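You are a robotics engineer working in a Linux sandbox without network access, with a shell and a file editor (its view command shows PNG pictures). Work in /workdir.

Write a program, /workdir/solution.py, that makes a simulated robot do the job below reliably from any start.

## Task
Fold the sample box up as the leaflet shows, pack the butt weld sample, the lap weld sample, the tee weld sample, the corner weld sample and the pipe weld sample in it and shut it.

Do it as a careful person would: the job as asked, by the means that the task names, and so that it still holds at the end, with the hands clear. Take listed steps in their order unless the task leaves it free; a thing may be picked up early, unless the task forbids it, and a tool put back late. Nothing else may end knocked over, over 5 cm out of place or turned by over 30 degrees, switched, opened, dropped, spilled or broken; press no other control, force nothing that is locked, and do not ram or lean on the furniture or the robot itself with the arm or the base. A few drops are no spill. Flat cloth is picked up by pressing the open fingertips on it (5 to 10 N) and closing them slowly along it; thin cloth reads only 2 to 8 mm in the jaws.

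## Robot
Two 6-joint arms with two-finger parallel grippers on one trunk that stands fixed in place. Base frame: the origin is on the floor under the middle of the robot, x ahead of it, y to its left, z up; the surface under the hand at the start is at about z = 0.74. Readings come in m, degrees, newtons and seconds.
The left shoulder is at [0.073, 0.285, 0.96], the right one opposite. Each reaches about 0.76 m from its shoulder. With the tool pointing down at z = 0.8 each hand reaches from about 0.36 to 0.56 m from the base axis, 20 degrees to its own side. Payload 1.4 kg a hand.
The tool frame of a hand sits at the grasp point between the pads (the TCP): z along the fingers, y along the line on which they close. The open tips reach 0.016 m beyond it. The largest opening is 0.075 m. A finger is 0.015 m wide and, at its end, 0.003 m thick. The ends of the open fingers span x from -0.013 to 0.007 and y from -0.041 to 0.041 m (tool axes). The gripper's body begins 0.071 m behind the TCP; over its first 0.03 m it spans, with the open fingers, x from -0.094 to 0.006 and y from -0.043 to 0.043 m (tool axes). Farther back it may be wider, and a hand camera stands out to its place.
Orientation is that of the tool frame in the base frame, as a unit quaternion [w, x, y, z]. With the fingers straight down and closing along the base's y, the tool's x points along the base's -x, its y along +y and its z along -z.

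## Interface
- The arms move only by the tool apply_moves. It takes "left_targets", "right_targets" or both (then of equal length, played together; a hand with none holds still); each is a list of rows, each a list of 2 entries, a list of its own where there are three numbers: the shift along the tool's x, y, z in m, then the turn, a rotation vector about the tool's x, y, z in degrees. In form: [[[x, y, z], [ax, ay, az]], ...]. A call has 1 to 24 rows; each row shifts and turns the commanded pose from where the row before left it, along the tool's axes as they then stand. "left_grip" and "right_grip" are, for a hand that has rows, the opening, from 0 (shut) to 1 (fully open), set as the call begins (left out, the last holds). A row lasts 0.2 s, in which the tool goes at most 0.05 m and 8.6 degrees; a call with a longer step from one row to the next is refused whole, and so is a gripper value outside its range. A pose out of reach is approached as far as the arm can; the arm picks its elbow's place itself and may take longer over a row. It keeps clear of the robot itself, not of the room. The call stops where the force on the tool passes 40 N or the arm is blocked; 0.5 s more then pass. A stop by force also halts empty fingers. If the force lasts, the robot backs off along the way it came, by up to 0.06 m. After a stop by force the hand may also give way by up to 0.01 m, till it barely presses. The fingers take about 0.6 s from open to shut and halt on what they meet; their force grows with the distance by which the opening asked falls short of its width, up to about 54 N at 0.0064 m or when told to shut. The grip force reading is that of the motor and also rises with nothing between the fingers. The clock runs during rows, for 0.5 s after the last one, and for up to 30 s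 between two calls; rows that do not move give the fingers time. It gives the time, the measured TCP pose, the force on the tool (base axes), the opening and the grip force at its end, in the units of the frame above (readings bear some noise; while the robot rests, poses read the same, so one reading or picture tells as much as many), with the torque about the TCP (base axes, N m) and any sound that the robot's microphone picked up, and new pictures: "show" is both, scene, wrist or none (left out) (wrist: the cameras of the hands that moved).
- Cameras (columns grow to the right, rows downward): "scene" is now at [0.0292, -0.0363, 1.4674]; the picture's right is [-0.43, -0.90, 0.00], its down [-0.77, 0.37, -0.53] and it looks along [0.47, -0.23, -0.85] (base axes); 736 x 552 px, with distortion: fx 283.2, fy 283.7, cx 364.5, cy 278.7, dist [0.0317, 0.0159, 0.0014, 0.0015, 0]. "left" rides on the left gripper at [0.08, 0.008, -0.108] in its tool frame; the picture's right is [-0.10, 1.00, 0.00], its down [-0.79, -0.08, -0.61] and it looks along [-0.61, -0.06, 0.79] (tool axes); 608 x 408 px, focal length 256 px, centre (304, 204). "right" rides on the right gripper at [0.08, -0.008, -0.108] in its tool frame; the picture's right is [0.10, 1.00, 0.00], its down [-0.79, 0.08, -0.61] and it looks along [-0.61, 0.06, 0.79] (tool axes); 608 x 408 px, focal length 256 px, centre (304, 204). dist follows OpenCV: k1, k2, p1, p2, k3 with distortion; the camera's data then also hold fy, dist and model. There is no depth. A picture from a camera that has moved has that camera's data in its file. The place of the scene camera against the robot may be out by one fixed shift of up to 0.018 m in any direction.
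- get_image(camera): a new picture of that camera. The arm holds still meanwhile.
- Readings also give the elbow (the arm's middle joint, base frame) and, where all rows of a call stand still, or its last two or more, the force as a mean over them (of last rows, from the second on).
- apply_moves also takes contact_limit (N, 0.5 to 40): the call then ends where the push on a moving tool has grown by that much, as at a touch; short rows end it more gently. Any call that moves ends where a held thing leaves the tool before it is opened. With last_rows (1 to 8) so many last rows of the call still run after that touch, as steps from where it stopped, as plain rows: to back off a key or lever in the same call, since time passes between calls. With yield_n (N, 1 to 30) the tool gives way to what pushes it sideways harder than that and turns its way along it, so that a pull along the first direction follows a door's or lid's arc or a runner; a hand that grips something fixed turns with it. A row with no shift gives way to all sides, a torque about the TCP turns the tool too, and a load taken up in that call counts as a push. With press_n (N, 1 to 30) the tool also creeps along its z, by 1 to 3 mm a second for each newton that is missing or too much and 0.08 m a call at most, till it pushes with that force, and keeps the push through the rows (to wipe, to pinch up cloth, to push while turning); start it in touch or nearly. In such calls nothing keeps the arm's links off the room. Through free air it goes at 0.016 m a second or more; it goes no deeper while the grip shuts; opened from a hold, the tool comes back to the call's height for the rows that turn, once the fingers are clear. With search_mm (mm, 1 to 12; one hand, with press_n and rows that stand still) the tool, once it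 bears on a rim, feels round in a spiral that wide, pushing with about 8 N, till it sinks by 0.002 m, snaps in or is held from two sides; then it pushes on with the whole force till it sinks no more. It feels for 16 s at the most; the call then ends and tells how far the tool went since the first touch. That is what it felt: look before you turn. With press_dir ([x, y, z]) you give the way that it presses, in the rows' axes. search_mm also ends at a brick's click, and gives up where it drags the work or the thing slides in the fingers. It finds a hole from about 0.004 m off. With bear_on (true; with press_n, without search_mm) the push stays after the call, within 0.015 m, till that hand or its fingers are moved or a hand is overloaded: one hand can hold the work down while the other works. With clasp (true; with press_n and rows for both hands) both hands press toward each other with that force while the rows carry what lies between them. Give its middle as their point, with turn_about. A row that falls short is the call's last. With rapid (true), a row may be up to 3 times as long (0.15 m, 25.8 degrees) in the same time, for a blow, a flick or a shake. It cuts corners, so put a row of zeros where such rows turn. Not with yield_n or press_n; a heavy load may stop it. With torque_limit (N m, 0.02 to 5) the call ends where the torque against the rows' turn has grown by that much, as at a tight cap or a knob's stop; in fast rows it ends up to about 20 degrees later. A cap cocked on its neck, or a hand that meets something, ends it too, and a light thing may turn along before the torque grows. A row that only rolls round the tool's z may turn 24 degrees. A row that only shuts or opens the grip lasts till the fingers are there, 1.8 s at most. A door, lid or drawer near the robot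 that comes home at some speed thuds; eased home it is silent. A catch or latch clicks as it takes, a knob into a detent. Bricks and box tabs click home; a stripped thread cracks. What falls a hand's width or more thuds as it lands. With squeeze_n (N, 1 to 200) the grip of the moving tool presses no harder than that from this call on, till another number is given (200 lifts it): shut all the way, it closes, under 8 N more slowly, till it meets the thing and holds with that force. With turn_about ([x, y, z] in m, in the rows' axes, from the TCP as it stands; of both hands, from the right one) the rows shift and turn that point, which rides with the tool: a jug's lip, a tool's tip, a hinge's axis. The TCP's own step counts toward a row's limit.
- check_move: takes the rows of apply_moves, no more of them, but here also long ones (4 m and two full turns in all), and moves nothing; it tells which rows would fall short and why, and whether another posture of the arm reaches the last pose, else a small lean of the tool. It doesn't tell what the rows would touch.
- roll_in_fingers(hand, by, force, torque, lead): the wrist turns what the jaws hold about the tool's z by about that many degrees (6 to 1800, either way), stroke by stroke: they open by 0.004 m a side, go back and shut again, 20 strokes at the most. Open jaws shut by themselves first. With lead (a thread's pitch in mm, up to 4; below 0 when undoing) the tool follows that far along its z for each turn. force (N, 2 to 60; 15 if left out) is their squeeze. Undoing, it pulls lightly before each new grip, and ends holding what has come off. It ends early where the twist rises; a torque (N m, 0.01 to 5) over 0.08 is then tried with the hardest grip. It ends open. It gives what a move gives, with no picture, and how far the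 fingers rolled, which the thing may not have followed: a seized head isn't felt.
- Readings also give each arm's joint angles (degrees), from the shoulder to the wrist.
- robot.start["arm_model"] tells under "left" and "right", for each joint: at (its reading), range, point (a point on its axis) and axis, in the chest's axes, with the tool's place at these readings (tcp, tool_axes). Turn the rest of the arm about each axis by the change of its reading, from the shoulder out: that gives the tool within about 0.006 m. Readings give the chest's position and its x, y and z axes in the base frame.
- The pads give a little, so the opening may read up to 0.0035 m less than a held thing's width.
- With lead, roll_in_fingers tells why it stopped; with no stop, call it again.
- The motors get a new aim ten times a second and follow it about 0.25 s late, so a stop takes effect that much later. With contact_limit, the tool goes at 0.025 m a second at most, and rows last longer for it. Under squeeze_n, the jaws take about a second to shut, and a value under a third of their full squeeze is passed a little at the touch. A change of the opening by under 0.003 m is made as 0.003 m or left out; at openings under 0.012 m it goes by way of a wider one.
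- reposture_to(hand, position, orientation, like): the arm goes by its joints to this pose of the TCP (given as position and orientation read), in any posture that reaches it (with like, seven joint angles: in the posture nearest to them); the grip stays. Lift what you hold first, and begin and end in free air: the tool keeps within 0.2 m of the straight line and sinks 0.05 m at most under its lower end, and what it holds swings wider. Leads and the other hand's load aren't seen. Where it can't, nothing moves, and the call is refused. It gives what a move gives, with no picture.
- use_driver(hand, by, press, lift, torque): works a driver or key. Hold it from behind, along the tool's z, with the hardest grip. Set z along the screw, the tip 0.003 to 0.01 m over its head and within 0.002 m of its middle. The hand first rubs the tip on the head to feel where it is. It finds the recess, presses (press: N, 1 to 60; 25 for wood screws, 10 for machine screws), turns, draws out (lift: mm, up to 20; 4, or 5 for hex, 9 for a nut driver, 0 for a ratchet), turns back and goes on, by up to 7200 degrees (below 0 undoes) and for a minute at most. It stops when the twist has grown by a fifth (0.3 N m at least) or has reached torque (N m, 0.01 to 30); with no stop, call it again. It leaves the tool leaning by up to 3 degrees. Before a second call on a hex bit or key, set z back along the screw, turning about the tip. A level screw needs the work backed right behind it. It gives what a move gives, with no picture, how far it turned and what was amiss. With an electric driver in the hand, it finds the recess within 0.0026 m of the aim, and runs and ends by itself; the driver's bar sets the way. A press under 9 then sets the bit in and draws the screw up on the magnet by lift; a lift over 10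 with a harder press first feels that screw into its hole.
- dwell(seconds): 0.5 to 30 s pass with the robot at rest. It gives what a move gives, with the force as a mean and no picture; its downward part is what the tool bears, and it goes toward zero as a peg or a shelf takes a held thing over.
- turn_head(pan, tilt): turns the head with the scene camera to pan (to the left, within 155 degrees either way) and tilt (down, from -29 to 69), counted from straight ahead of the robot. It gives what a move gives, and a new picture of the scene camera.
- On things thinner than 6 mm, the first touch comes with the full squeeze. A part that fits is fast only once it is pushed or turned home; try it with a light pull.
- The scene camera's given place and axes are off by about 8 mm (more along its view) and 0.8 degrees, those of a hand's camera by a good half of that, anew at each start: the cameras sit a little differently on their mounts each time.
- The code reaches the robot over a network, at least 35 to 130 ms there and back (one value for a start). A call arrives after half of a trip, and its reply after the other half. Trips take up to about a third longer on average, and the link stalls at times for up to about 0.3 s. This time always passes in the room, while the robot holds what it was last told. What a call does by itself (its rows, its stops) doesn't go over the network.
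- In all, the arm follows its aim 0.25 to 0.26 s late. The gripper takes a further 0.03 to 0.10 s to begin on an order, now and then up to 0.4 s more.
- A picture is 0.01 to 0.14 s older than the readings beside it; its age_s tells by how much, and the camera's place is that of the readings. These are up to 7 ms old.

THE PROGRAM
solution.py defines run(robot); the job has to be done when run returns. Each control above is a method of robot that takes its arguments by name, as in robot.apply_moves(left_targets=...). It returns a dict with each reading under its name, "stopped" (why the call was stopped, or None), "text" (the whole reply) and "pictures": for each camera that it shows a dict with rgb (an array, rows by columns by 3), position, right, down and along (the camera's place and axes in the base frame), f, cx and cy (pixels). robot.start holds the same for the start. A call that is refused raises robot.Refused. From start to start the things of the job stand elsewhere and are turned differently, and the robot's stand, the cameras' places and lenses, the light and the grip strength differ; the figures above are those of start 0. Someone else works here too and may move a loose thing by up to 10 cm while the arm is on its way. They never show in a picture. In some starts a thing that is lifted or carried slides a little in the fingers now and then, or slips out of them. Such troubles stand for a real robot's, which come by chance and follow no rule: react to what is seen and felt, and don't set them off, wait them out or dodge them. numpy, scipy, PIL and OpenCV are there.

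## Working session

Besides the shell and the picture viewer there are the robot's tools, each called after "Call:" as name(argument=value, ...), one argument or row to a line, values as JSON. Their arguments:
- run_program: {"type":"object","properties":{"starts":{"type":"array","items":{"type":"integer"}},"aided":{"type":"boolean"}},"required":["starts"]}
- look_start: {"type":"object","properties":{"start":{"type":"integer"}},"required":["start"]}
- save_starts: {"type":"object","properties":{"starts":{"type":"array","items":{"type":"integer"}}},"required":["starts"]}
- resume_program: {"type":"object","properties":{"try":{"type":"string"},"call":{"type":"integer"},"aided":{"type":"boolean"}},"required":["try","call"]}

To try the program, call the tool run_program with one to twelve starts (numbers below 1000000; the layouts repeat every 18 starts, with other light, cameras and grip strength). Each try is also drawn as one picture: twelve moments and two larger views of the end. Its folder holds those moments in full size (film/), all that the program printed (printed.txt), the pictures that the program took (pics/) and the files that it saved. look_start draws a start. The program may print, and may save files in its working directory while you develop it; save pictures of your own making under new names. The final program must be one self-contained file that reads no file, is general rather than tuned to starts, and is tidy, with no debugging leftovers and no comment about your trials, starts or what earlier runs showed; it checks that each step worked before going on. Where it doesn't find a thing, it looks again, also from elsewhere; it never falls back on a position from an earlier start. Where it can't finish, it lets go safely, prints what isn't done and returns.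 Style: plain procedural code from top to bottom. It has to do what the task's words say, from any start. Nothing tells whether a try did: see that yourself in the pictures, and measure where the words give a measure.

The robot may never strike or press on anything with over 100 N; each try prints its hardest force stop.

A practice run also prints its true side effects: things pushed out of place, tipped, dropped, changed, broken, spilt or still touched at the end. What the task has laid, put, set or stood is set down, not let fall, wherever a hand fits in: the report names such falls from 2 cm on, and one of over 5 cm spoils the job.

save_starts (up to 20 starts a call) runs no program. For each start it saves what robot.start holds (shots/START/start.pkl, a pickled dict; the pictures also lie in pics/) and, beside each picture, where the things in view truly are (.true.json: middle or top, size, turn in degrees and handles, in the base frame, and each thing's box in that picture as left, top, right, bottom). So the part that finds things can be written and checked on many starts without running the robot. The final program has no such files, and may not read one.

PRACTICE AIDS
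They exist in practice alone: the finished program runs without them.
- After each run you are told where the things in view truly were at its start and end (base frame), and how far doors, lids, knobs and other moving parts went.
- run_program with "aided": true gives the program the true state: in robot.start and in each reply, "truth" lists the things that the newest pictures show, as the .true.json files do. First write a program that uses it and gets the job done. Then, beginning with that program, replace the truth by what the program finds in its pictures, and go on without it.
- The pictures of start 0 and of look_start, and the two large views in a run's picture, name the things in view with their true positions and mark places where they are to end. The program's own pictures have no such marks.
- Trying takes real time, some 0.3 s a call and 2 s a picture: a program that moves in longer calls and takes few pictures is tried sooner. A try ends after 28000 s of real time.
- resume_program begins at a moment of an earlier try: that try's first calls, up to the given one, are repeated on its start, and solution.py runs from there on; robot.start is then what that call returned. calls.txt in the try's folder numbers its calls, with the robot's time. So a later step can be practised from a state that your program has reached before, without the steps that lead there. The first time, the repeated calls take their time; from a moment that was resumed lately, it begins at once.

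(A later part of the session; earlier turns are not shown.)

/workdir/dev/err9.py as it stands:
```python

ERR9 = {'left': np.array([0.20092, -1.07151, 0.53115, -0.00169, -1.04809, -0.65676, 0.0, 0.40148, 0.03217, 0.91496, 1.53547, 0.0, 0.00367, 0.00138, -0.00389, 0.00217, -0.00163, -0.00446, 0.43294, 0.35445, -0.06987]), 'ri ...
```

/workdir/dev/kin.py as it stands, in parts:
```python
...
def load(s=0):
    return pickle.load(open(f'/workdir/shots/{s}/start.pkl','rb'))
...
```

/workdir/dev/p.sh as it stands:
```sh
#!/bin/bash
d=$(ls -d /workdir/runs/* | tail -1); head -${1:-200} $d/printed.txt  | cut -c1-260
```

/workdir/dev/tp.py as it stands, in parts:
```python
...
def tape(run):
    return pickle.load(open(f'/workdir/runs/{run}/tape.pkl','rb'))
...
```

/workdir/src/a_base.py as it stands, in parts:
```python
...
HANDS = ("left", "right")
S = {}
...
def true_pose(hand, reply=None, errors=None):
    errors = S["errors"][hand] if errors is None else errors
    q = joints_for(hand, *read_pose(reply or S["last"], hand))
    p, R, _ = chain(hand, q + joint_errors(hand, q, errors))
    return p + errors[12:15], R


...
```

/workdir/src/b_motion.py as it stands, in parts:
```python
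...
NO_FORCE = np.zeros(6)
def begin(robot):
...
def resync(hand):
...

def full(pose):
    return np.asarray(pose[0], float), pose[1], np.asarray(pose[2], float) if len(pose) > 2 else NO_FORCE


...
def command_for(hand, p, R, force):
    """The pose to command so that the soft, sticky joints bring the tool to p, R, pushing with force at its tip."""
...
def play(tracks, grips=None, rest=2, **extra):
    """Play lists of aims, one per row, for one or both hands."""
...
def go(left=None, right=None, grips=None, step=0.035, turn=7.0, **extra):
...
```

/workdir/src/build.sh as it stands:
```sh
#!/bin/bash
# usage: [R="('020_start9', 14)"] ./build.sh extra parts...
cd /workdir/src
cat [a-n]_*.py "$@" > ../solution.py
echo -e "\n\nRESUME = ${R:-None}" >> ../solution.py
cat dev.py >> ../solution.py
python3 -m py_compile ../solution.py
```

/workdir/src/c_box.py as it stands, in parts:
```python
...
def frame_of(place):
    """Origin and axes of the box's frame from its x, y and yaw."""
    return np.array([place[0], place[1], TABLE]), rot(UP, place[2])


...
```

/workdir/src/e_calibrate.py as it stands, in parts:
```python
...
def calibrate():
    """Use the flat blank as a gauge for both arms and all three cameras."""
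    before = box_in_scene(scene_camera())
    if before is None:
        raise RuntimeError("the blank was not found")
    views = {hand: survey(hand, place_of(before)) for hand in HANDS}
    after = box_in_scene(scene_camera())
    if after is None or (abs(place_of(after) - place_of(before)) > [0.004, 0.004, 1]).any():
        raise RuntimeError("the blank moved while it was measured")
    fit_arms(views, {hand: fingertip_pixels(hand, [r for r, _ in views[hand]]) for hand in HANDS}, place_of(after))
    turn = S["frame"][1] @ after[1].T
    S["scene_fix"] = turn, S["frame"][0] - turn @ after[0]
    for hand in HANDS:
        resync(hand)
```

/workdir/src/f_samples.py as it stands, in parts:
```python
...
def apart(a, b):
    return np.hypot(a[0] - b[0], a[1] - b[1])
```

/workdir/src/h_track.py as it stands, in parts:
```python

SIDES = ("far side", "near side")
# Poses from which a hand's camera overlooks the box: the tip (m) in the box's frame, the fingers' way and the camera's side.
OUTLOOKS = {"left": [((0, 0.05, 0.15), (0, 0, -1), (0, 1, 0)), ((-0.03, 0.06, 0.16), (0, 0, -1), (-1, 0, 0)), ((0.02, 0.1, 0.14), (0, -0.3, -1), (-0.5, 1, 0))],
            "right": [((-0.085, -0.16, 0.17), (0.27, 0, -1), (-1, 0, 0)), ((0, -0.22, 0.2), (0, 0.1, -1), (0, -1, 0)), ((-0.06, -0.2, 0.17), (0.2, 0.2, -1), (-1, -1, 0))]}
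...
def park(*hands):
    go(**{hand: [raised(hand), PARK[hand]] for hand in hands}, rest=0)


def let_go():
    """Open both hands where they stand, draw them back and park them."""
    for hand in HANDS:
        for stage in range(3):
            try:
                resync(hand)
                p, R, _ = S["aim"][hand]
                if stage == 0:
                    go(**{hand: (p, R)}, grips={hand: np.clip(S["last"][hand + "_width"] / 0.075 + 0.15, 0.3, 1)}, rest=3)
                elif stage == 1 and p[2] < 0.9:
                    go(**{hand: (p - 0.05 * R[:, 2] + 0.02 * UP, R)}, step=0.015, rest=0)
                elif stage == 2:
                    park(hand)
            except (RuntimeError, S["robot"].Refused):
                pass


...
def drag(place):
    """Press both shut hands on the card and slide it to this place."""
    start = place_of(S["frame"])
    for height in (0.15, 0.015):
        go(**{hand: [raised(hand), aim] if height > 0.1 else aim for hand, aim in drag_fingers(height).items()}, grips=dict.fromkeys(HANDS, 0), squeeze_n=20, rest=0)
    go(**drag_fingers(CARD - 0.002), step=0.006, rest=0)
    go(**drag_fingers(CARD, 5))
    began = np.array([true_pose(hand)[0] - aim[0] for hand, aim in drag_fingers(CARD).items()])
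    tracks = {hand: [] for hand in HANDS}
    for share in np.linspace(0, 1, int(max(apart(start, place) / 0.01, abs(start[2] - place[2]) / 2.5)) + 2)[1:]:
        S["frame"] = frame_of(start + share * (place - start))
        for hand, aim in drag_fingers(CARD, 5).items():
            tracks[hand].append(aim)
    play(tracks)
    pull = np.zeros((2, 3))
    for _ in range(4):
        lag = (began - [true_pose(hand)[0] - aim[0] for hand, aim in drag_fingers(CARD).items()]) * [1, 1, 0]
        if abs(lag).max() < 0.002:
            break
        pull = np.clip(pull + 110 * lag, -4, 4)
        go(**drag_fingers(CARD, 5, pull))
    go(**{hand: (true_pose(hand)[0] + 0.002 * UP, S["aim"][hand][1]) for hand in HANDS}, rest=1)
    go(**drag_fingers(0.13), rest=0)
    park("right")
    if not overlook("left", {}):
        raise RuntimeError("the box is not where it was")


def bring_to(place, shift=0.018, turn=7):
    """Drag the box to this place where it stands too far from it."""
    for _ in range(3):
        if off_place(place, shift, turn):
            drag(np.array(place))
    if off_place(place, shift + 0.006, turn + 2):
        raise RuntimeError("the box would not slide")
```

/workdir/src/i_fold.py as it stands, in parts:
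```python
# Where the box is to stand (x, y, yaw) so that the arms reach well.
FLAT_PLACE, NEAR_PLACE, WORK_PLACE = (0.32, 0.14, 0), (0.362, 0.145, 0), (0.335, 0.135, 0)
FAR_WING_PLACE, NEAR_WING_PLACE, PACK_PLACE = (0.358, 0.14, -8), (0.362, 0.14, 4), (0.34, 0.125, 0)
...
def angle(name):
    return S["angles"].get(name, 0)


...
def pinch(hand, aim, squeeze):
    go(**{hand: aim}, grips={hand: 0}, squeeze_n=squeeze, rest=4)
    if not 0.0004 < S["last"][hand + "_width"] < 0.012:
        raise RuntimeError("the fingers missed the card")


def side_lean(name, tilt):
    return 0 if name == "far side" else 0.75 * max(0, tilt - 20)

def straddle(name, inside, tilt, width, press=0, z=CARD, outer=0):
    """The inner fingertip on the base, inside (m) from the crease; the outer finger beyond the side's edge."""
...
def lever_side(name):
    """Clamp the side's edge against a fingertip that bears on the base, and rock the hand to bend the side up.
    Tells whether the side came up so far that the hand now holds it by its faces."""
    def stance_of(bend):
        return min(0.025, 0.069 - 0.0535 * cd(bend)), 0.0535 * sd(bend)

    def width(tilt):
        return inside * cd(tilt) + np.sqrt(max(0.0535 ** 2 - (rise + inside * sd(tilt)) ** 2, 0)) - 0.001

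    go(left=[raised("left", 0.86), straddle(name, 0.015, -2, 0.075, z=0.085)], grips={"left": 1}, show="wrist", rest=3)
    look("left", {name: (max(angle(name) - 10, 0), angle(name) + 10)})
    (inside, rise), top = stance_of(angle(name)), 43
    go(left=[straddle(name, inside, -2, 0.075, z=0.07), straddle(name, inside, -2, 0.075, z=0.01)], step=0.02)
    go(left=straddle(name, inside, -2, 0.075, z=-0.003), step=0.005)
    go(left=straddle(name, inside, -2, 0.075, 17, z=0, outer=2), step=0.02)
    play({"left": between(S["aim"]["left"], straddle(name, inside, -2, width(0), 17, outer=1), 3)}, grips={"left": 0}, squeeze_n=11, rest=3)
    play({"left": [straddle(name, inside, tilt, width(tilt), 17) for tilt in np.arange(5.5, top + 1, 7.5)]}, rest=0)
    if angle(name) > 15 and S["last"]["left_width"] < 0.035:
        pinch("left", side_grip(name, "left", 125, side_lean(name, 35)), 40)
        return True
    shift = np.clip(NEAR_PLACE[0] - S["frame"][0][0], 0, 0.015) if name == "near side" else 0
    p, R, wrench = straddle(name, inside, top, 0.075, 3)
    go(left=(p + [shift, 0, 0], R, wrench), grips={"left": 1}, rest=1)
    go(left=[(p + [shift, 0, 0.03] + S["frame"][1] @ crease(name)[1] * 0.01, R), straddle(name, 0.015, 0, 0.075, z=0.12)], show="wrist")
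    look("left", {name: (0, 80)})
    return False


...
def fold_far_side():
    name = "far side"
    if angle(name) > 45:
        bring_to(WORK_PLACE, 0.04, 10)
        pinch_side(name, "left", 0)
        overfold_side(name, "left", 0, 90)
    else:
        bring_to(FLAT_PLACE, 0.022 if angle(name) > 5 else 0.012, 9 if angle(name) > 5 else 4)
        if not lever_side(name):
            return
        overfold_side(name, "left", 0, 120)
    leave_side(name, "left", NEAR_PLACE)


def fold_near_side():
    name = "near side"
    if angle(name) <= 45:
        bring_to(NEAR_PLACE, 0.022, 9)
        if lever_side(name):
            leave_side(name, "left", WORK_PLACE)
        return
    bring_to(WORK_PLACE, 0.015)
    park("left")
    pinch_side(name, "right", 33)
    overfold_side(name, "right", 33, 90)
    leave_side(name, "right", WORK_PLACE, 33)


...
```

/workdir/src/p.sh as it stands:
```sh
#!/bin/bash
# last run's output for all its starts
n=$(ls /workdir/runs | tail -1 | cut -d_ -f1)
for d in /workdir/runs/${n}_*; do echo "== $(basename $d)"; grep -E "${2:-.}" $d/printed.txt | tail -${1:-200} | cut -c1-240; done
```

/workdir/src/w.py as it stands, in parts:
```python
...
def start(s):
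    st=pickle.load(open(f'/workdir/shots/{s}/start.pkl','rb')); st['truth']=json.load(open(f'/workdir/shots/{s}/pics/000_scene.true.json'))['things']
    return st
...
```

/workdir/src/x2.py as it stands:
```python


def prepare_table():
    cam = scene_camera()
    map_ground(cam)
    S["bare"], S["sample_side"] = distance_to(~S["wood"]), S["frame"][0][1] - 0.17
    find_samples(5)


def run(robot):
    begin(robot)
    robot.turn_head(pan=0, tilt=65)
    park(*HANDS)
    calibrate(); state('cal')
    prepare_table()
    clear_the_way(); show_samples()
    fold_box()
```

```bash
cd /workdir/src; cat > /tmp/a.py <<'EOF'
exec(open('/workdir/src/w.py').read())
class R_: pass
r=R_(); r.start=start(9); begin(r)
S.update(pickle.load(open('/workdir/runs/050_start9/cal.pkl','rb')))
print(S['errors'])
bo=body_overlap
def body_overlap(p,R,o):
    S['bo']=bo(p,R,o); return S['bo']
for place in ((0.356,0.14,0),(0.362,0.14,0),(0.37,0.14,-5),(0.378,0.14,-5)):
    S['frame']=frame_of(place); out=[]
    for press,outer,z in ((0,0,-0.003),(6,2,0),(10,2,0),(17,2,0)):
        S['opening']['left']=0.075
        command_for('left',*straddle('near side',0.0155,-2,0.075,press,z=z,outer=outer)); out.append(round(1000*S['bo']))
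    for tilt in (5.5,13,20,28,43):
        S['opening']['left']=0.07
        command_for('left',*straddle('near side',0.0155,tilt,0.066,17)); out.append(round(1000*S['bo']))
    print(place,out)
EOF
python3 /tmp/a.py; cat ../dev/dry.py | head -60
```

```text
{'left': array([ 0.5527, -1.1416,  1.1842, -0.6186, -0.9336, -0.657 ,  0.    ,  0.4904, -0.0476,  0.9185,  1.5577,  0.    ,  0.0065, -0.001 , -0.0012,  0.0024, -0.0017, -0.0047,  0.4242,  0.3576, -0.1371]), 'right': array([-0.4246, -1.6282,  1.8288, -3.3633,  1.2503,  0.9841,  0.    ,  0.582 , -0.0114,  0.5299,  1.1497,  0.    , -0.0032,  0.0004, -0.003 ,  0.002 ,  0.0014,  0.0023,  0.1831,  0.6156, -0.1727])}
(0.356, 0.14, 0) [2, 10, 15, 23, 0, 0, 0, 0, 0]
(0.362, 0.14, 0) [0, 4, 8, 17, 0, 0, 0, 0, 0]
(0.37, 0.14, -5) [0, 6, 11, 21, 0, 0, 0, 0, 0]
(0.378, 0.14, -5) [0, 0, 4, 14, 0, 0, 0, 0, 0]
import sys,pickle,json,importlib.util,numpy as np
import model,os; os.environ["DRY"]="1"
spec=importlib.util.spec_from_file_location('sol','/workdir/solution.py'); m=importlib.util.module_from_spec(spec); spec.loader.exec_module(m)
s=int(sys.argv[1])
W={'left':0.075,'right':0.075}
class R:
    Refused=ValueError
    start=pickle.load(open(f'/workdir/shots/{s}/start.pkl','rb'))
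    start['truth']=json.load(open(f'/workdir/shots/{s}/pics/000_scene.true.json'))['things']
    n=0
    def __getattr__(self,n):
        def f(**k):
            self.n+=1
            for h in W:
                if h+'_grip' in k: W[h]=0.075*k[h+'_grip']
                p,Rm=m.S['cmd'][h]; x,y,z,w=m.Rot.from_matrix(Rm).as_quat()
                self.start[h+'_position']=list(p); self.start[h+'_orientation']=[w,x,y,z]
            if all(m.margin(h,*m.S['cmd'][h])>-50 for h in W):
                c={h:model.hand_cloud(h,*m.S['cmd'][h],W[h]) for h in W}
                g,kk=model.gap(c['left'],c['right']); b=[model.body_gap(c[h]) for h in W]
                if g<0.02 or min(b)<0.018: print('call',self.n,'arm gap',round(g,3),kk,'body',np.round(b,3))
            return self.start
        return f
m.state=lambda *a,**k: None
m.run(R())
```

```bash
cd /workdir/dev; cat shut.py e12.py lid.py; cat model.py q.py tp.py
```

```text
def on_lid(wall, lid, reach, pitch, push=0, gap=0.003):
    """The right fingertips, shut, on the lid's outer face, reach (mm) from its crease."""
    R, t = folded("lid", {"back wall": wall, "lid": lid})
    return at(R @ [0, -0.1271 - reach / 1000, -gap] + t, [0, cd(pitch), -sd(pitch)], [-1, 0, 0], push * R[:, 2])


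TUCK = [0.25, -sd(60), -cd(60)], [-1, 0, 0]


def on_flap(lid, flap, reach, push=0, gap=0.004, wall=90):
    R, t = folded("flap", {"back wall": wall, "lid": lid, "flap": flap})
    return at(R @ [0, -0.2651 - reach / 1000, -gap] + t, *TUCK, push * R[:, 2])


LIFT = ((14, 0, 120, 20, 0), (30, 0, 110, 22, 0.5), (50, 3, 90, 30, 1), (70, 10, 70, 40, 1), (88, 25, 62, 45, 1.5))


def on_front(v, z, press=0):
    return at([0, v / 1000, z / 1000], *TUCK, -press * UP)
def run(robot):
    start9(robot)
    go(left=at([0.0,0.0,0.15],[0,0,-1],[-1,0,0]), right=PARK['right'],grips={'left':1},show='scene'); locate()
    fold_sides()
    fold_ears()
    tip_box('front wall','far side','left',-22,30,76)
    roll_front_wall()
    for sq in (10, 18):
        go(left=astride((55, 100), 0, 0.03), grips={"left": 0.4}, rest=0)
        go(left=astride((55, 28), 0, 0.03), step=0.02)
        go(left=astride((70, 28), 0, 0), grips={"left": 0}, squeeze_n=sq, rest=6, show='both'); state(f'sq{sq}',['left']); print(S['last']['left_finger_force'])
        go(left=astride((70, 22), 0, 0, (0, 0, -1.2 * sq)), step=0.003, show='both'); state('slide',['left'])
        go(left=astride((70, 12), 0, 0, (0, 0, -1.2 * sq)), step=0.003, show='both'); state('slide',['left'])
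        p, R = true_pose('left')
        go(left=(p, R))
        go(left=(p, R), grips={"left": 0.3}, show='both'); state('open',['left'])
        go(left=astride((70, 100), 0, 0), show='both'); state('away',[]); locate()
    bend_back_wall()
    carry((0.36, 0.14, -8))
    fold_wing("far wing", 10)
    carry((0.365, 0.14, 4))
    fold_wing("near wing", 30)
    fold_flap()
    go(right=PARK['right'], show='scene'); state('end',[])
    go(left=holder(), grips={"left": 0.35}, rest=2)
    go(left=holder(0.08), show='scene'); state('free',[]); locate()
    p, R, _ = on_lid(11, 0, 165, 20)
    go(right=[(p + [0, -0.02, 0.06], R), (p, R)], left=[on_front(70, 110), on_front(68, 72)], grips={"right": 0, "left": 0}, rest=0)
    go(left=on_front(68, 54), step=0.006, rest=0)
    go(left=on_front(68, 57, 8)); state('hold',['left'])
    go(right=[on_lid(*w) for w in LIFT], step=0.012, show='scene'); state('lift',['right'])
    for w in ((90, 40, 60, 48, 2), (90, 52, 60, 50, 2), (90, 63, 60, 55, 2)):
        go(right=on_lid(*w), step=0.006, show='scene'); state('lift',['right'])
    go(left=[on_front(70, 62), on_front(120, 70)], show='both'); state('free',[]); locate()
    assert abs(S['frame'][0][1]-0.14)<0.03
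    go(right=on_lid(90, 70, 60, 55, 2), left=[on_front(120, 85), on_front(95, 83)], show='both'); state('ready',['left'])
    for v, z, f in ((78, 77, 2), (67, 70, 3), (56, 67, 4)):
        go(left=at([0, v / 1000, z / 1000], *TUCK, [0, -f, 0]), step=0.004, show='both'); state('flap',['left','right'])
    go(left=at([0, 0.057, 0.06], *TUCK, [0, -4, -1]), right=on_lid(90, 79, 60, 55, 6), step=0.003, show='both'); state('in',['left','right'])
    go(left=on_front(110, 75), step=0.01, show='both'); state('off',['right'])
    go(right=on_lid(90, 90, 60, 55, 12), step=0.004, show='both'); state('shut',['right'])
    S["robot"].dwell(seconds=5)
    go(right=on_lid(90, 90, 60, 55, 0, 0.06), step=0.01, show='both'); state('free',['right'])
    S["last"] = S["robot"].dwell(seconds=10)
    go(right=PARK["right"], left=PARK["left"], show='both'); state('end',[])


def holder(back=0, angle=89, press=0):
    p, R, _ = on_panel("near side", {"near side": angle}, (-112, 15), -32, 1, back)
    return p, R, np.r_[-press * UP, 0, 0, 0]


def bend_back_wall(top=66):
    go(left=holder(0.07), grips={"left": 0.5}, rest=0)
    go(left=holder(), step=0.02)
    go(left=holder(), grips={"left": 0}, squeeze_n=60, rest=4, show='scene'); state('grip',['left'])
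    go(left=[tipped(holder(), "back wall", a, 2) for a in np.linspace(0, top, 9)[1:]], show='both'); state('tipped',['left'])
    S["robot"].dwell(seconds=4)
    go(left=[tipped(holder(), "back wall", a) for a in np.linspace(top, 0, 9)[1:]], show='scene'); state('back',['left'])
    locate()


def carry(place):
    S["frame"] = frame_of(place)
    go(left=holder(), step=0.015, rest=1)
    go(left=holder(press=6), show='scene'); state('carried',['left'])
    locate()


def wing_grip(name, angle, back=0, wall=None):
    m = 1 if name == "far wing" else -1
    angles = {"back wall": S["angles"]["back wall"] if wall is None else wall, "lid": S["angles"]["lid"], name: angle}
    return on_panel(name, angles, (116 * m, -222), 90 + (10 if m > 0 else 0), m, back, angle / 900)


def fold_wing(name, first, top=152):
    p, R = wing_grip(name, 0)[0], wing_grip(name, first)[1]
    go(right=(p - 0.06 * R[:, 2], R), grips={"right": 0.7}, rest=0)
    go(right=(p, R), step=0.02, show='both'); state('at',['right'])
    go(right=wing_grip(name, first), grips={"right": 0}, squeeze_n=40, rest=4, show='both'); state('grip',['right'])
    go(right=[wing_grip(name, a) for a in np.linspace(first, top, 12)[1:]], turn=8.3, show='both'); state('over',['right'])
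    S["robot"].dwell(seconds=4)
    go(right=[wing_grip(name, a) for a in np.linspace(top, 90, 5)[1:]], turn=8.3, rest=1)
    go(right=wing_grip(name, 90), grips={"right": 0.3}, rest=2)
    go(right=wing_grip(name, 90, 0.08), show="both"); state('away',[])
    locate()


def flap_grip(angle, back=0):
    angles = {"back wall": S["angles"]["back wall"], "lid": S["angles"]["lid"] - angle / 8, "flap": angle}
    return on_panel("flap", angles, (0, -282), 62, 1, back, angle / 900)


def fold_flap(top=108):
    go(right=flap_grip(0, 0.07), grips={"right": 0.7}, rest=0)
    go(right=flap_grip(0), step=0.02, show='both'); state('at',['right'])
    go(right=flap_grip(0), grips={"right": 0}, squeeze_n=40, rest=4, show='both'); state('grip',['right'])
    go(right=[flap_grip(a) for a in np.linspace(0, top, 10)[1:]], turn=8.3, show='both'); state('over',['right'])
    S["robot"].dwell(seconds=4)
    go(right=[flap_grip(a) for a in np.linspace(top, 0.6 * top, 4)[1:]], turn=8.3, rest=1)
    go(right=flap_grip(0.6 * top), grips={"right": 0.4}, rest=2)
    go(right=flap_grip(0.6 * top, 0.07), show="both"); state('away',[])
    locate()
from base import *
def arm_points(hand,p,R):
    q=joints_for(hand,p,R)
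    a,sh,el,pi_,yaw,roll=np.radians(q)
    b=np.array([0.06,0.3 if hand=='left' else -0.3,0.96]); e=np.array([np.cos(a),np.sin(a),0])
    s=b+0.02*e; E=s+0.264*(np.sin(sh)*e+np.cos(sh)*UP)
    W=p-0.1663*R[:,2]-0.044*R[:,0]
    pit=pi_+sh+el-np.pi/2
    d=np.cos(pit)*e-np.sin(pit)*UP; n=np.sin(pit)*e+np.cos(pit)*UP
    return s,E,W-0.074*d,W,d,n

from scipy.spatial.distance import cdist
def _finger(sign,w):
    pts=[]
    for z,x0,t in [(0.016,-0.009,0.003),(0.006,-0.019,0.005),(-0.004,-0.029,0.0075),(-0.014,-0.039,0.010),(-0.024,-0.048,0.013),(-0.034,-0.058,0.016),(-0.044,-0.07,0.02),(-0.055,-0.092,0.026),(-0.071,-0.092,0.026)]:
        for x in np.linspace(x0,0.005,max(2,int((0.005-x0)/0.01)+1)):
            for y in (0,t): pts.append([x,sign*(w/2+y),z,0])
    return pts
def hand_cloud(hand,p,R,w=0.075):
    pts=_finger(1,w)+_finger(-1,w)
    for z in (-0.075,-0.095):
        for x in np.linspace(-0.094,0.006,9):
            for y in np.linspace(-0.047,0.047,9): pts.append([x,y,z,0])
    for z in np.arange(-0.11,-0.2,-0.02): pts.append([-0.044,0,z,0.03])
    s=0.008 if hand=='left' else -0.008
    pts.append([0.08,s,-0.108,0.022])
    for x in np.arange(-0.01,0.07,0.012): pts.append([x,s*(x+0.044)/0.124,-0.108,0.006])
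    pts=np.array(pts); pts[:,:3]=p+pts[:,:3]@R.T
    sh,E,P,W,d,n=arm_points(hand,p,R)
    ex=[np.r_[W+n*t,r] for t,r in ((0.0,0.032),(0.03,0.036),(0.055,0.042))]+[np.r_[P,0.04],np.r_[(P+W)/2+0.03*n,0.035]]
    ex+=[np.r_[P+(E-P)*t,0.04] for t in np.linspace(0.1,1,8)]
    return np.vstack([pts,ex])
def gap(a,b):
    D=cdist(a[:,:3],b[:,:3])-a[:,3:]-b[:,3]
    return D.min(),np.unravel_index(D.argmin(),D.shape)
def body_gap(c):
    dx=c[:,0]-0.15; dz=c[:,2]-0.86
    return (np.where((dx>0)&(dz>0),np.hypot(dx,dz),np.maximum(dx,dz))-c[:,3]).min()
from base import *
import model
exec(open('motion.py').read()); exec(open('box.py').read()); exec(open('fold.py').read())
def place(x,y,yaw=0): S['frame']=(np.array([x,y,0.74]),rot(UP,yaw))
def info(hand,pose,w=0.075):
    c=model.hand_cloud(hand,pose[0],pose[1],w)
    return round(margin(hand,pose[0],pose[1])), round(model.body_gap(c)*1000)
def box_points(angles,skip=()):
    out={}
    for n in PANELS:
        if n in skip: continue
        P=outline(n,angles); c=P.mean(0); pts=[]
        for a,b in zip(P,np.roll(P,-1,0)):
            for s in np.linspace(0,1,int(np.linalg.norm(b-a)/0.006)+2):
                for f in (1,0.8,0.6,0.4,0.2): pts.append(c+(a+(b-a)*s-c)*f)
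        out[n]=S['frame'][0]+np.array(pts)@S['frame'][1].T
    return out
def near(hand,pose,w,angles,skip=(),lim=0.02):
    c=model.hand_cloud(hand,pose[0],pose[1],w); res={}
    for n,P in box_points(angles,skip).items():
        D=model.cdist(c[:,:3],P)-c[:,3:]
        if D.min()<lim: res[n]=round(D.min()*1000)
    t=(c[:,2]-c[:,3]).min()-0.74
    return (*info(hand,pose,w),res)
import pickle,json,glob,sys
from base import *
def tape(run):
    return pickle.load(open(f'/workdir/runs/{run}/tape.pkl','rb'))
def shots(run,names=('left','right')):
    st,calls=tape(run); out=[]
    for i,(n,r) in enumerate(calls):
        if isinstance(r,dict):
            for k,c in (r.get('pictures') or {}).items():
                if k in names: out.append((i+1,k,c,r))
    return out
def sheet(ims,cols,path,scale=1):
    ims=[cv2.resize(i,None,fx=scale,fy=scale,interpolation=cv2.INTER_AREA if scale<1 else cv2.INTER_CUBIC) if scale!=1 else i for i in ims]
    h=max(i.shape[0] for i in ims); w=max(i.shape[1] for i in ims)
    rows=(len(ims)+cols-1)//cols
    W=np.zeros((rows*h,cols*w,3),np.uint8)
    for k,i in enumerate(ims): W[k//cols*h:k//cols*h+i.shape[0],k%cols*w:k%cols*w+i.shape[1]]=i
    cv2.imwrite(path,W)
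def bgr(c): return np.ascontiguousarray(c['rgb'][:,:,::-1])
def label(im,t): cv2.putText(im,str(t),(4,18),0,0.6,(0,0,255),2); return im
if __name__=='__main__':
    run=sys.argv[1]; sel=sys.argv[2:]
    sh=shots(run,('left','right','scene'))
    ims=[label(bgr(c),f'{i}{k[0]}') for i,k,c,r in sh if f'{i}{k[0]}' in sel]
    if not ims: print(' '.join(f'{i}{k[0]}' for i,k,c,r in sh))
    else: sheet(ims,2 if len(ims)<=4 else 3,'/workdir/v/a.png',1 if len(ims)<=4 else 0.75)
```

```bash
cd /workdir/src; python3 - <<'EOF'
import re
def sub(f,a,b,n=1):
    s=open(f).read(); assert s.count(a)>=1,(f,a); open(f,'w').write(s.replace(a,b) if n==0 else s.replace(a,b,n))
sub('e_calibrate.py','''    for hand in HANDS:
        resync(hand)
''','')
sub('b_motion.py','''def full(pose):''','''def anchor(hand):
    """In free air, make sure that the robot's commanded pose is the one noted here."""
    p, R = S["cmd"][hand]
    S["last"] = S["robot"].reposture_to(hand=hand, position=p.tolist(), orientation=np.roll(Rot.from_matrix(R).as_quat(), 1).tolist())


def full(pose):''')
sub('h_track.py','''                resync(hand)
                p, R, _ = S["aim"][hand]
''','''                p, R = true_pose(hand)
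                S["aim"][hand] = p, R, NO_FORCE
''')
sub('h_track.py','''                    park(hand)
            except''','''                    park(hand)
                    anchor(hand)
            except''')
sub('h_track.py','''    for share in np.linspace(0, 1, int(max(apart(start, place) / 0.01, abs(start[2] - place[2]) / 2.5)) + 2)[1:]:
''','''    way = max(apart(start, place), 0.002 * abs(start[2] - place[2]))
    for share in np.linspace(0, 1 + GIVE / way, int(way / 0.008) + 3)[1:]:
''')
sub('h_track.py','''SIDES = ("far side", "near side")
''','''SIDES = ("far side", "near side")
GIVE = 0.007  # how far the arms bend, unseen by their motors, before the card slides
''')
sub('i_fold.py','''    go(**{hand: aim}, grips={hand: 0}, squeeze_n=squeeze, rest=4)
    if not''','''    try:
        go(**{hand: aim}, grips={hand: 0}, squeeze_n=squeeze, rest=4)
    except RuntimeError as stop:
        if "left the tool" not in str(stop):
            raise
        go(**{hand: aim}, grips={hand: 0}, rest=3)
    if not''')
sub('i_fold.py','''straddle(name, inside, -2, 0.075, 17, z=0, outer=2), step=0.02)''','''straddle(name, inside, -2, 0.075, 8, z=0, outer=3), step=0.02)''')
sub('i_fold.py','''straddle(name, inside, -2, width(0), 17, outer=1), 3)''','''straddle(name, inside, -2, width(0), 9, outer=2), 3)''')
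sub('i_fold.py','''    play({"left": [straddle(name, inside, tilt, width(tilt), 17) for tilt in np.arange(5.5, top + 1, 7.5)]}, rest=0)''','''    play({"left": [straddle(name, inside, tilt, width(tilt), min(17, 10 + tilt)) for tilt in np.r_[1, 5.5:top + 1:7.5]]}, rest=0)''')
sub('i_fold.py','(0.362, 0.145, 0), (0.335','(0.367, 0.145, 0), (0.335')
sub('i_fold.py','0.022 if angle(name) > 5 else 0.012, 9 if angle(name) > 5 else 4','0.022 if angle(name) > 5 else 0.014, 9 if angle(name) > 5 else 5')
sub('i_fold.py','bring_to(NEAR_PLACE, 0.022, 9)','bring_to(NEAR_PLACE, 0.015, 7)')
EOF
./build.sh x2.py
```

```text
(no output)
```

Call:
run_program(
  starts=[9],
  aided=true,
)

```text
start 9: the program ran to its end; ended at 741 s after 310 calls; force stops 0; side effects: none; picture: runs/052_start9/film.png
truly, at the start (base frame, m): sample box middle [0.332, 0.153, 0.741], turned 178.0 degrees; butt weld sample middle [0.486, -0.196, 0.754], turned 4.0 degrees; sample box inside top [0.331, 0.151, 0.743], turned 178.0 degrees; lap weld sample middle [0.457, -0.309, 0.758], turned 74.0 degrees; tee weld sample middle [0.312, -0.214, 0.752], turned -38.0 degrees; corner weld sample middle [0.583, -0.265, 0.762], turned -3.0 degrees; pipe weld sample middle [0.293, -0.288, 0.752], turned 67.0 degrees; sample box lid flap middle [0.319, -0.134, 0.741], turned to 0.0 degrees (shut 90.0, open 0.0); sample box right back ear middle [0.209, 0.058, 0.741], turned to 0.0 degrees (shut 90.0, open 0.0); sample box back wall middle [0.327, 0.052, 0.741], turned to -0.0 degrees (shut 90.0, open 0.0); sample box right lid wing middle [0.216, -0.042, 0.741], turned to 0.0 degrees (shut 90.0, open 0.0); sample box right side middle [0.214, 0.158, 0.741], turned to -0.0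 degrees (shut 90.0, open 0.0); sample box lid middle [0.323, -0.043, 0.741], turned to 0.0 degrees (shut 90.0, open 0.0); sample box left back ear middle [0.445, 0.048, 0.741], turned to 0.0 degrees (shut 90.0, open 0.0); sample box left lid wing middle [0.43, -0.051, 0.741], turned to 0.0 degrees (shut 90.0, open 0.0); sample box right front ear middle [0.218, 0.258, 0.741], turned to -0.0 degrees (shut 90.0, open 0.0)
truly, at the end (base frame, m): sample box middle [0.331, 0.226, 0.742], turned 177.0 degrees; butt weld sample middle [0.486, -0.196, 0.754], turned 4.0 degrees; sample box inside top [0.331, 0.225, 0.743], turned 177.0 degrees; lap weld sample middle [0.457, -0.309, 0.758], turned 74.0 degrees; tee weld sample middle [0.36, -0.244, 0.752], turned 13.0 degrees; corner weld sample middle [0.583, -0.265, 0.762], turned -3.0 degrees; pipe weld sample middle [0.293, -0.288, 0.752], turned 67.0 degrees; sample box right front ear middle [0.263, 0.304, 0.775], turned to 82.8 degrees (shut 90.0, open 0.0); sample box left front ear middle [0.399, 0.298, 0.77], turned to 82.6 degrees (shut 90.0, open 0.0); sample box front wall middle [0.336, 0.326, 0.747], turned to 11.1 degrees (shut 90.0, open 0.0); sample box wall top middle [0.337, 0.356, 0.752], turned to 1.2 degrees (shut 90.0, open 0.0); sample box inner wall middle [0.338, 0.384, 0.759], turned to 1.2 degrees (shut 90.0, open 0.0); sample box right side middle [0.232, 0.231, 0.767], turned to 72.6 degrees (shut 90.0, open 0.0); sample box left side middle [0.425, 0.222, 0.768], turned to 85.4 degrees (shut 90.0, open 0.0); sample box right back ear middle [0.256, 0.155, 0.776], turned to 83.1 degrees (shut 90.0, open 0.0); sample box left back ear middle [0.392, 0.148, 0.77], turned to 81.5 degrees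 (shut 90.0, open 0.0)
truly, parts that move: sample box lid flap turns from 90 (shut) to 0 (open) degrees: 0 at the start, 0 to 1.7 on the way, 1.2 at the end; sample box right back ear turns from 90 (shut) to 0 (open) degrees: 0 at the start, -11.6 to 146.2 on the way, 83.1 at the end; sample box back wall turns from 90 (shut) to 0 (open) degrees: -0 at the start, -7.4 to 2.6 on the way, 0 at the end; sample box right lid wing turns from 90 (shut) to 0 (open) degrees: 0 at the start, 0 to 0.6 on the way, 0.5 at the end; sample box right side turns from 90 (shut) to 0 (open) degrees: -0 at the start, -0 to 141.7 on the way, 72.6 at the end; sample box lid turns from 90 (shut) to 0 (open) degrees: 0 at the start, 0 to 3.4 on the way, -0 at the end; sample box left back ear turns from 90 (shut) to 0 (open) degrees: 0 at the start, -22.8 to 142.1 on the way, 81.5 at the end; sample box left lid wing turns from 90 (shut) to 0 (open) degrees: 0 at the start, 0 to 0.6 on the way, 0.5 at the end
50] #225 t=539 box=(333,147,-0.6) err=(-7,6,-0.8) Fside=85 Ffe=84 Fbe=81 Nside=76/83 Nfe=-1/84 Nbe=80/85
[l ok 120/0.38] #231 t=557 box=(334,146,-1.2) err=(-5,6,-1.4) Fside=85 Ffe=84 Fbe=81 Nside=74/83 Nfe=-1/84 Nbe=80/85
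[l ok 198/0.52] #240 t=582 box=(332,147,-1.3) err=(-7,7,-1.5) Fside=85 Ffe=84 Fbe=81 Nside=72 Nfe=92/84 Nbe=80/85
[l ok 190/0.54] #250 t=611 box=(329,143,-3.0) err=(-3,6,-2.0) frontW=16/37 Fside=83 Ffe=84 Fbe=81 Nside=71 Nfe=92/84 Nbe=80/84
[l ok 190/0.55] #258 t=632 box=(321,140,-4.3) err=(-3,5,-2.3) frontW=42/39 Fside=82/86 Ffe=84 Fbe=81 Nside=72 Nfe=92/84 Nbe=80/84
!! 259 None ["right hand out of reach, approached as far as the arm can: row 15 (row 15: the arm would meet the robot's body; short by 0.015 m and 3.0 degrees)"]
lock the front wall: a pose was out of reach
[l ok 184/0.45] #270 t=655 box=(321,140,-3.8) err=(-3,5,-1.8) frontW=42/39 top=74/1 innerW=108/1 Fside=86 Ffe=84 Fbe=81 Nside=73 Nfe=92/83 Nbe=80/83
[l ok 182/0.54] #278 t=674 box=(318,158,-3.8) err=(-7,6,-0.8) frontW=86/14 top=73/1 innerW=109/1 Fside=86 Ffe=84 Fbe=81 Nside=75 Nfe=92/83 Nbe=80/83
[l ok 191/0.54] #286 t=691 box=(319,177,-3.7) err=(-7,7,-0.7) frontW=85/12 top=71/1 innerW=110/1 Fside=86 Ffe=84 Fbe=81 Nside=75/73 Nfe=92/83 Nbe=80/83
[l ok 187/0.54] #294 t=708 box=(320,194,-3.9) err=(-8,6,-0.9) frontW=87/11 top=71/1 innerW=111/1 Fside=86 Ffe=84 Fbe=81 Nside=75 Nfe=92/83 Nbe=80/83
[l ok 188/0.53] #302 t=724 box=(320,212,-3.6) err=(-9,5,-0.6) frontW=86/11 top=69/1 innerW=112/1 Fside=85 Ffe=84 Fbe=81 Nside=76/73 Nfe=92/83 Nbe=80/83
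[l ok 187/0.53] #310 t=741 box=(322,232,-3.5) err=(-9,6,-0.5) frontW=89/11 top=69/1 innerW=112/1 Fside=85 Ffe=84 Fbe=81 Nside=76/73 Nfe=92/83 Nbe=80/83
Traceback (most recent call last):
  File "solution.py", line 1651, in run
    job(tape)
    ~~~^^^^^^
  File "solution.py", line 1518, in run
    fold_box()
    ~~~~~~~~^^
  File "solution.py", line 1441, in fold_box
    see_to("lock the front wall", lock_front_wall, lambda: S["clicks"] >= 2 and angle("wall top") + angle("inner wall") >= 165,
    ~~~~~~^^^^^^^^^^^^^^^^^^^^^^^^^^^^^^^^^^^^^^^^^^^^^^^^^^^^^^^^^^^^^^^^^^^^^^^^^^^^^^^^^^^^^^^^^^^^^^^^^^^^^^^^^^^^^^^^^^^^^
  File "solution.py", line 1026, in see_to
    raise RuntimeError(f"could not {what}")
RuntimeError: could not lock the front wall
```

```bash
cd /workdir/src; ./p.sh 200 | head -45
```

```text
== 052_start9
[cal] #30 t=82 box=(338,153,-2.4) err=(6,-0,-0.4)
  samples edge -0.435 tee(295,-218,0,y144,q0.86)~18 pipe(280,-292,0,y0,q0.79)~13 corner(565,-266,8,y0,q0.77)~18 butt(467,-199,4,y102,q0.75)~19 lap(442,-309,10,y162,q0.75)~15
  pick #41 tee(311,-223,0,y144,q0.91)~7 {'tilt': 20.0, 'width': 0.0044, 'short': 0.0, 'heading': 324.0}
  down #46 [ 0.366 -0.243  0.74 ] 374 20
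  samples edge -0.435 tee(366,-243,0,y14,q0.91)~6 pipe(280,-292,0,y0,q0.79)~13 corner(565,-266,8,y0,q0.77)~18 butt(467,-199,4,y102,q0.75)~19 lap(442,-309,10,y162,q0.75)~15
[l ok 331/0.85] #60 t=161 box=(322,153,-3.5) err=(-4,6,-1.5)
  dragged to [0.32 0.14 0.  ]
[l ok 327/0.82] #61 t=164 box=(321,153,-3.1) err=(-5,6,-1.1) Fside=2
[l ok 350/0.88] #68 t=178 box=(310,152,-2.7) err=(-5,6,-0.7) Fside=7
[l ok 330/0.82] #69 t=180 box=(310,150,-3.0) err=(-5,4,-1.0) Fside=7
[l ok 336/0.85] #76 t=194 box=(300,153,-3.5) err=(-5,7,-0.5) Fside=19
[l ok 358/0.91] #89 t=219 box=(318,141,-1.8) err=(-5,6,-1.8) Fside=19
  dragged to [0.32 0.14 0.  ]
[l ok 330/0.83] #90 t=222 box=(318,142,-1.5) err=(-5,7,-1.5) Fside=20
[l ok 326/0.82] #97 t=235 box=(309,141,-1.9) err=(-4,7,-0.9) Fside=33
[l ok 305/0.75] #98 t=238 box=(308,138,-2.3) err=(-5,4,-1.3) Fside=33
[l ok 285/0.80] #110 t=265 box=(367,145,0.3) err=(-4,6,-0.7) Fside=82/85 Ffe=0/-8 Fbe=0/-9
[l ok 258/0.81] #111 t=268 box=(371,142,0.1) err=(0,3,-0.9) Fside=84 Ffe=0/-8 Fbe=0/-9 Nside=6/1
[l ok 278/0.77] #118 t=282 box=(374,143,-0.4) err=(-0,5,-1.4) Fside=84 Ffe=0/-8 Fbe=0/-9 Nside=24
[l ok 233/0.74] #119 t=284 box=(373,142,-0.7) err=(-1,4,-1.7) Fside=85 Ffe=0/-8 Fbe=0/-9 Nside=25/23
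[l ok 239/0.67] #126 t=298 box=(374,143,-0.7) err=(-0,5,-1.7) Fside=85 Ffe=0/-8 Fbe=0/-9 Nside=43
[l ok 212/0.68] #127 t=300 box=(373,142,-0.8) err=(-1,4,-1.8) Fside=85 Ffe=0/-8 Fbe=0/-9 Nside=43
[l ok 206/0.56] #136 t=319 box=(342,121,-0.4) err=(1,4,-1.4) Fside=84 Ffe=0/-8 Fbe=0/-9 Nside=70
[l ok 176/0.46] #149 t=343 box=(334,132,-0.3) err=(-4,7,-1.3) Fside=85 Ffe=0/-8 Fbe=0/-8 Nside=70
  dragged to [0.335 0.135 0.   ]
[r ok 86/0.45] #151 t=352 box=(326,104,2.1) err=(-12,-21,1.0) Fside=80/84 Ffe=0/-8 Fbe=0/-8 Nside=90/72
[r ok 104/0.44] #159 t=370 box=(330,137,-0.4) err=(-2,-23,0.5) Fside=77/84 Ffe=0/-8 Fbe=0/-8 Nside=91/83
[l BAD 56/0.15] #163 t=381 box=(330,137,-0.4) err=(-2,-23,0.5) Fside=77/84 Ffe=0/-8 Fbe=0/-8 Nside=91/83
[l BAD 92/0.21] #164 t=386 box=(330,137,-0.4) err=(-2,-23,0.5) Fside=77/84 Ffe=0/-8 Fbe=0/-8 Nside=91/83
[l BAD 36/0.10] #165 t=390 box=(330,137,-0.4) err=(-2,-23,0.5) Fside=77/84 Ffe=0/-8 Fbe=0/-8 Nside=91/83
fold the ears: the box is not where it was
[l ok 168/0.50] #176 t=410 box=(327,166,-2.3) err=(-5,6,-1.3) Fside=84 Ffe=-7 Fbe=-9 Nside=85 Nfe=5/-1 Nbe=-7/-1
[l ok 209/0.56] #189 t=439 box=(336,144,-1.0) err=(-3,5,-2.0) Fside=84 Ffe=-7 Fbe=-9 Nside=80 Nfe=5/-1 Nbe=-7/-1
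  dragged to [0.335 0.135 0.   ]
[l ok 203/0.56] #193 t=449 box=(337,146,-0.7) err=(-2,7,-1.4) Fside=84 Ffe=-7 Fbe=-9 Nside=81 Nfe=5/-1 Nbe=-7/-1
[l ok 202/0.73] #201 t=473 box=(338,148,-0.5) err=(-1,9,-1.2) Fside=84 Ffe=-7 Fbe=81 Nside=81 Nfe=5/-1 Nbe=-7/-1
[l ok 201/0.47] #209 t=495 box=(344,148,-2.0) err=(6,8,-2.7) Fside=82/84 Ffe=-7 Fbe=81 Nside=81 Nfe=5/-1 Nbe=80/85
[l ok 165/0.64] #217 t=517 box=(334,149,-0.8) err=(-7,8,-0.8) Fside=84 Ffe=84 Fbe=81 Nside=75/83 Nfe=5/-1 Nbe=80/85
[l ok 198/0.50] #225 t=539 box=(333,147,-0.6) err=(-7,6,-0.8) Fside=85 Ffe=84 Fbe=81 Nside=76/83 Nfe=-1/84 Nbe=80/85
[l ok 120/0.38] #231 t=557 box=(334,146,-1.2) err=(-5,6,-1.4) Fside=85 Ffe=84 Fbe=81 Nside=74/83 Nfe=-1/84 Nbe=80/85
[l ok 198/0.52] #240 t=582 box=(332,147,-1.3) err=(-7,7,-1.5) Fside=85 Ffe=84 Fbe=81 Nside=72 Nfe=92/84 Nbe=80/85
[l ok 190/0.54] #250 t=611 box=(329,143,-3.0) err=(-3,6,-2.0) frontW=16/37 Fside=83 Ffe=84 Fbe=81 Nside=71 Nfe=92/84 Nbe=80/84
[l ok 190/0.55] #258 t=632 box=(321,140,-4.3) err=(-3,5,-2.3) frontW=42/39 Fside=82/86 Ffe=84 Fbe=81 Nside=72 Nfe=92/84 Nbe=80/84
!! 259 None ["right hand out of reach, approached as far as the arm can: row 15 (row 15: the arm would meet the robot's body; short by 0.015 m and 3.0 degrees)"]
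```

```bash
cd /workdir/src; cat > /tmp/a.py <<'EOF'
exec(open('/workdir/src/w.py').read())
for run in ('050_start9','052_start9'):
    c=pickle.load(open(f'/workdir/runs/{run}/cal.pkl','rb'))
    for h in HANDS: print(run,h,c['errors'][h])
    print(c['scene_fix'][1])
    st,calls=tape(run)
    print([round(r['time_s'],1) for n,r in calls[:32]])
    print(calls[5][1]['left_position'],calls[5][1]['left_orientation'],calls[20][1]['right_position'])
print(ERR9 if 'ERR9' in globals() else open('/workdir/dev/err9.py').read())
EOF
python3 /tmp/a.py; diff ../runs/050_start9/solution.py ../runs/052_start9/solution.py | head -40
```

```text
050_start9 left [ 0.5527 -1.1416  1.1842 -0.6186 -0.9336 -0.657   0.      0.4904 -0.0476  0.9185  1.5577  0.      0.0065 -0.001  -0.0012  0.0024 -0.0017 -0.0047  0.4242  0.3576 -0.1371]
050_start9 right [-0.4246 -1.6282  1.8288 -3.3633  1.2503  0.9841  0.      0.582  -0.0114  0.5299  1.1497  0.     -0.0032  0.0004 -0.003   0.002   0.0014  0.0023  0.1831  0.6156 -0.1727]
[-0.0009 -0.0002 -0.007 ]
174a175,180
> def anchor(hand):
>     """In free air, make sure that the robot's commanded pose is the one noted here."""
>     p, R = S["cmd"][hand]
>     S["last"] = S["robot"].reposture_to(hand=hand, position=p.tolist(), orientation=np.roll(Rot.from_matrix(R).as_quat(), 1).tolist())
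> 
> 
653,654d658
<     for hand in HANDS:
<         resync(hand)
930a935
> GIVE = 0.007  # how far the arms bend, unseen by their motors, before the card slides
982,983c987,988
<                 resync(hand)
<                 p, R, _ = S["aim"][hand]
---
>                 p, R = true_pose(hand)
>                 S["aim"][hand] = p, R, NO_FORCE
989a995
>                     anchor(hand)
1046c1052,1053
<     for share in np.linspace(0, 1, int(max(apart(start, place) / 0.01, abs(start[2] - place[2]) / 2.5)) + 2)[1:]:
---
>     way = max(apart(start, place), 0.002 * abs(start[2] - place[2]))
>     for share in np.linspace(0, 1 + GIVE / way, int(way / 0.008) + 3)[1:]:
1075c1082
< FLAT_PLACE, NEAR_PLACE, WORK_PLACE = (0.32, 0.14, 0), (0.362, 0.145, 0), (0.335, 0.135, 0)
---
> FLAT_PLACE, NEAR_PLACE, WORK_PLACE = (0.32, 0.14, 0), (0.367, 0.145, 0), (0.335, 0.135, 0)
1095c1102,1107
<     go(**{hand: aim}, grips={hand: 0}, squeeze_n=squeeze, rest=4)
---
>     try:
>         go(**{hand: aim}, grips={hand: 0}, squeeze_n=squeeze, rest=4)
>     except RuntimeError as stop:
>         if "left the tool" not in str(stop):
>             raise
>         go(**{hand: aim}, grips={hand: 0}, rest=3)
1133,1135c1145,1147
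<     go(left=straddle(name, inside, -2, 0.075, 17, z=0, outer=2), step=0.02)Traceback (most recent call last):
  File "/tmp/a.py", line 7, in <module>
    print([round(r['time_s'],1) for n,r in calls[:32]])
                 ~^^^^^^^^^^
KeyError: 'time_s'
```

```bash
cd /workdir/src; sed -i "s/r\['time_s'\]/r.get('time_s',0)/" /tmp/a.py; python3 /tmp/a.py
```

```text
050_start9 left [ 0.5527 -1.1416  1.1842 -0.6186 -0.9336 -0.657   0.      0.4904 -0.0476  0.9185  1.5577  0.      0.0065 -0.001  -0.0012  0.0024 -0.0017 -0.0047  0.4242  0.3576 -0.1371]
050_start9 right [-0.4246 -1.6282  1.8288 -3.3633  1.2503  0.9841  0.      0.582  -0.0114  0.5299  1.1497  0.     -0.0032  0.0004 -0.003   0.002   0.0014  0.0023  0.1831  0.6156 -0.1727]
[-0.0009 -0.0002 -0.007 ]
[1.2, 3.8, 0, 6.8, 9.8, 12.3, 14.8, 19.5, 22.4, 25.7, 29.0, 32.6, 37.6, 41.4, 45.1, 49.4, 53.0, 56.3, 58.9, 61.5, 66.6, 70.0, 73.7, 77.1, 80.4, 85.6, 89.1, 92.4, 97.9, 0, 0, 105.4]
[0.3174, 0.1523, 0.8515] [-0.004, 0.011, 1.0, 0.012] [0.3953, -0.0551, 0.8297]
052_start9 left [-0.1012 -0.5734  0.7728  0.4887  0.5226  0.2165  0.      0.5201  0.0058  0.837   1.3747 -0.      0.0003 -0.0024  0.0008  0.0023 -0.0034 -0.0028 -0.195  -0.0567 -0.2819]
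052_start9 right [ 0.1037 -0.8153  0.691   0.2057 -0.0309  0.1183  0.      0.5436  0.028   1.0819  1.5042 -0.      0.0011  0.0021  0.001   0.0027  0.001   0.005   0.0536 -0.267  -0.2132]
[ 0.0017  0.0004 -0.007 ]
[1.2, 3.9, 0, 6.8, 9.4, 11.7, 13.8, 18.4, 20.8, 23.3, 26.0, 28.6, 33.1, 36.2, 39.2, 43.0, 46.5, 49.3, 51.4, 53.5, 57.9, 60.5, 63.0, 65.4, 67.8, 72.1, 74.7, 77.4, 81.7, 0, 0, 102.1]
[0.3215, 0.1495, 0.8535] [-0.003, 0.002, 1.0, 0.003] [0.4017, -0.0477, 0.8218]
{'left': array([ 0.2009, -1.0715,  0.5312, -0.0017, -1.0481, -0.6568,  0.    ,  0.4015,  0.0322,  0.915 ,  1.5355,  0.    ,  0.0037,  0.0014, -0.0039,  0.0022, -0.0016, -0.0045,  0.4329,  0.3544, -0.0699]), 'right': array([-0.2399, -1.2933,  1.7947, -3.4042,  1.3702,  1.2291, -0.    ,  0.4558, -0.0615,  0.7364,  1.098 , -0.    , -0.0046, -0.0024, -0.0008,  0.0019,  0.0014,  0.0026,  0.1649,  0.5213, -0.1686])}
```

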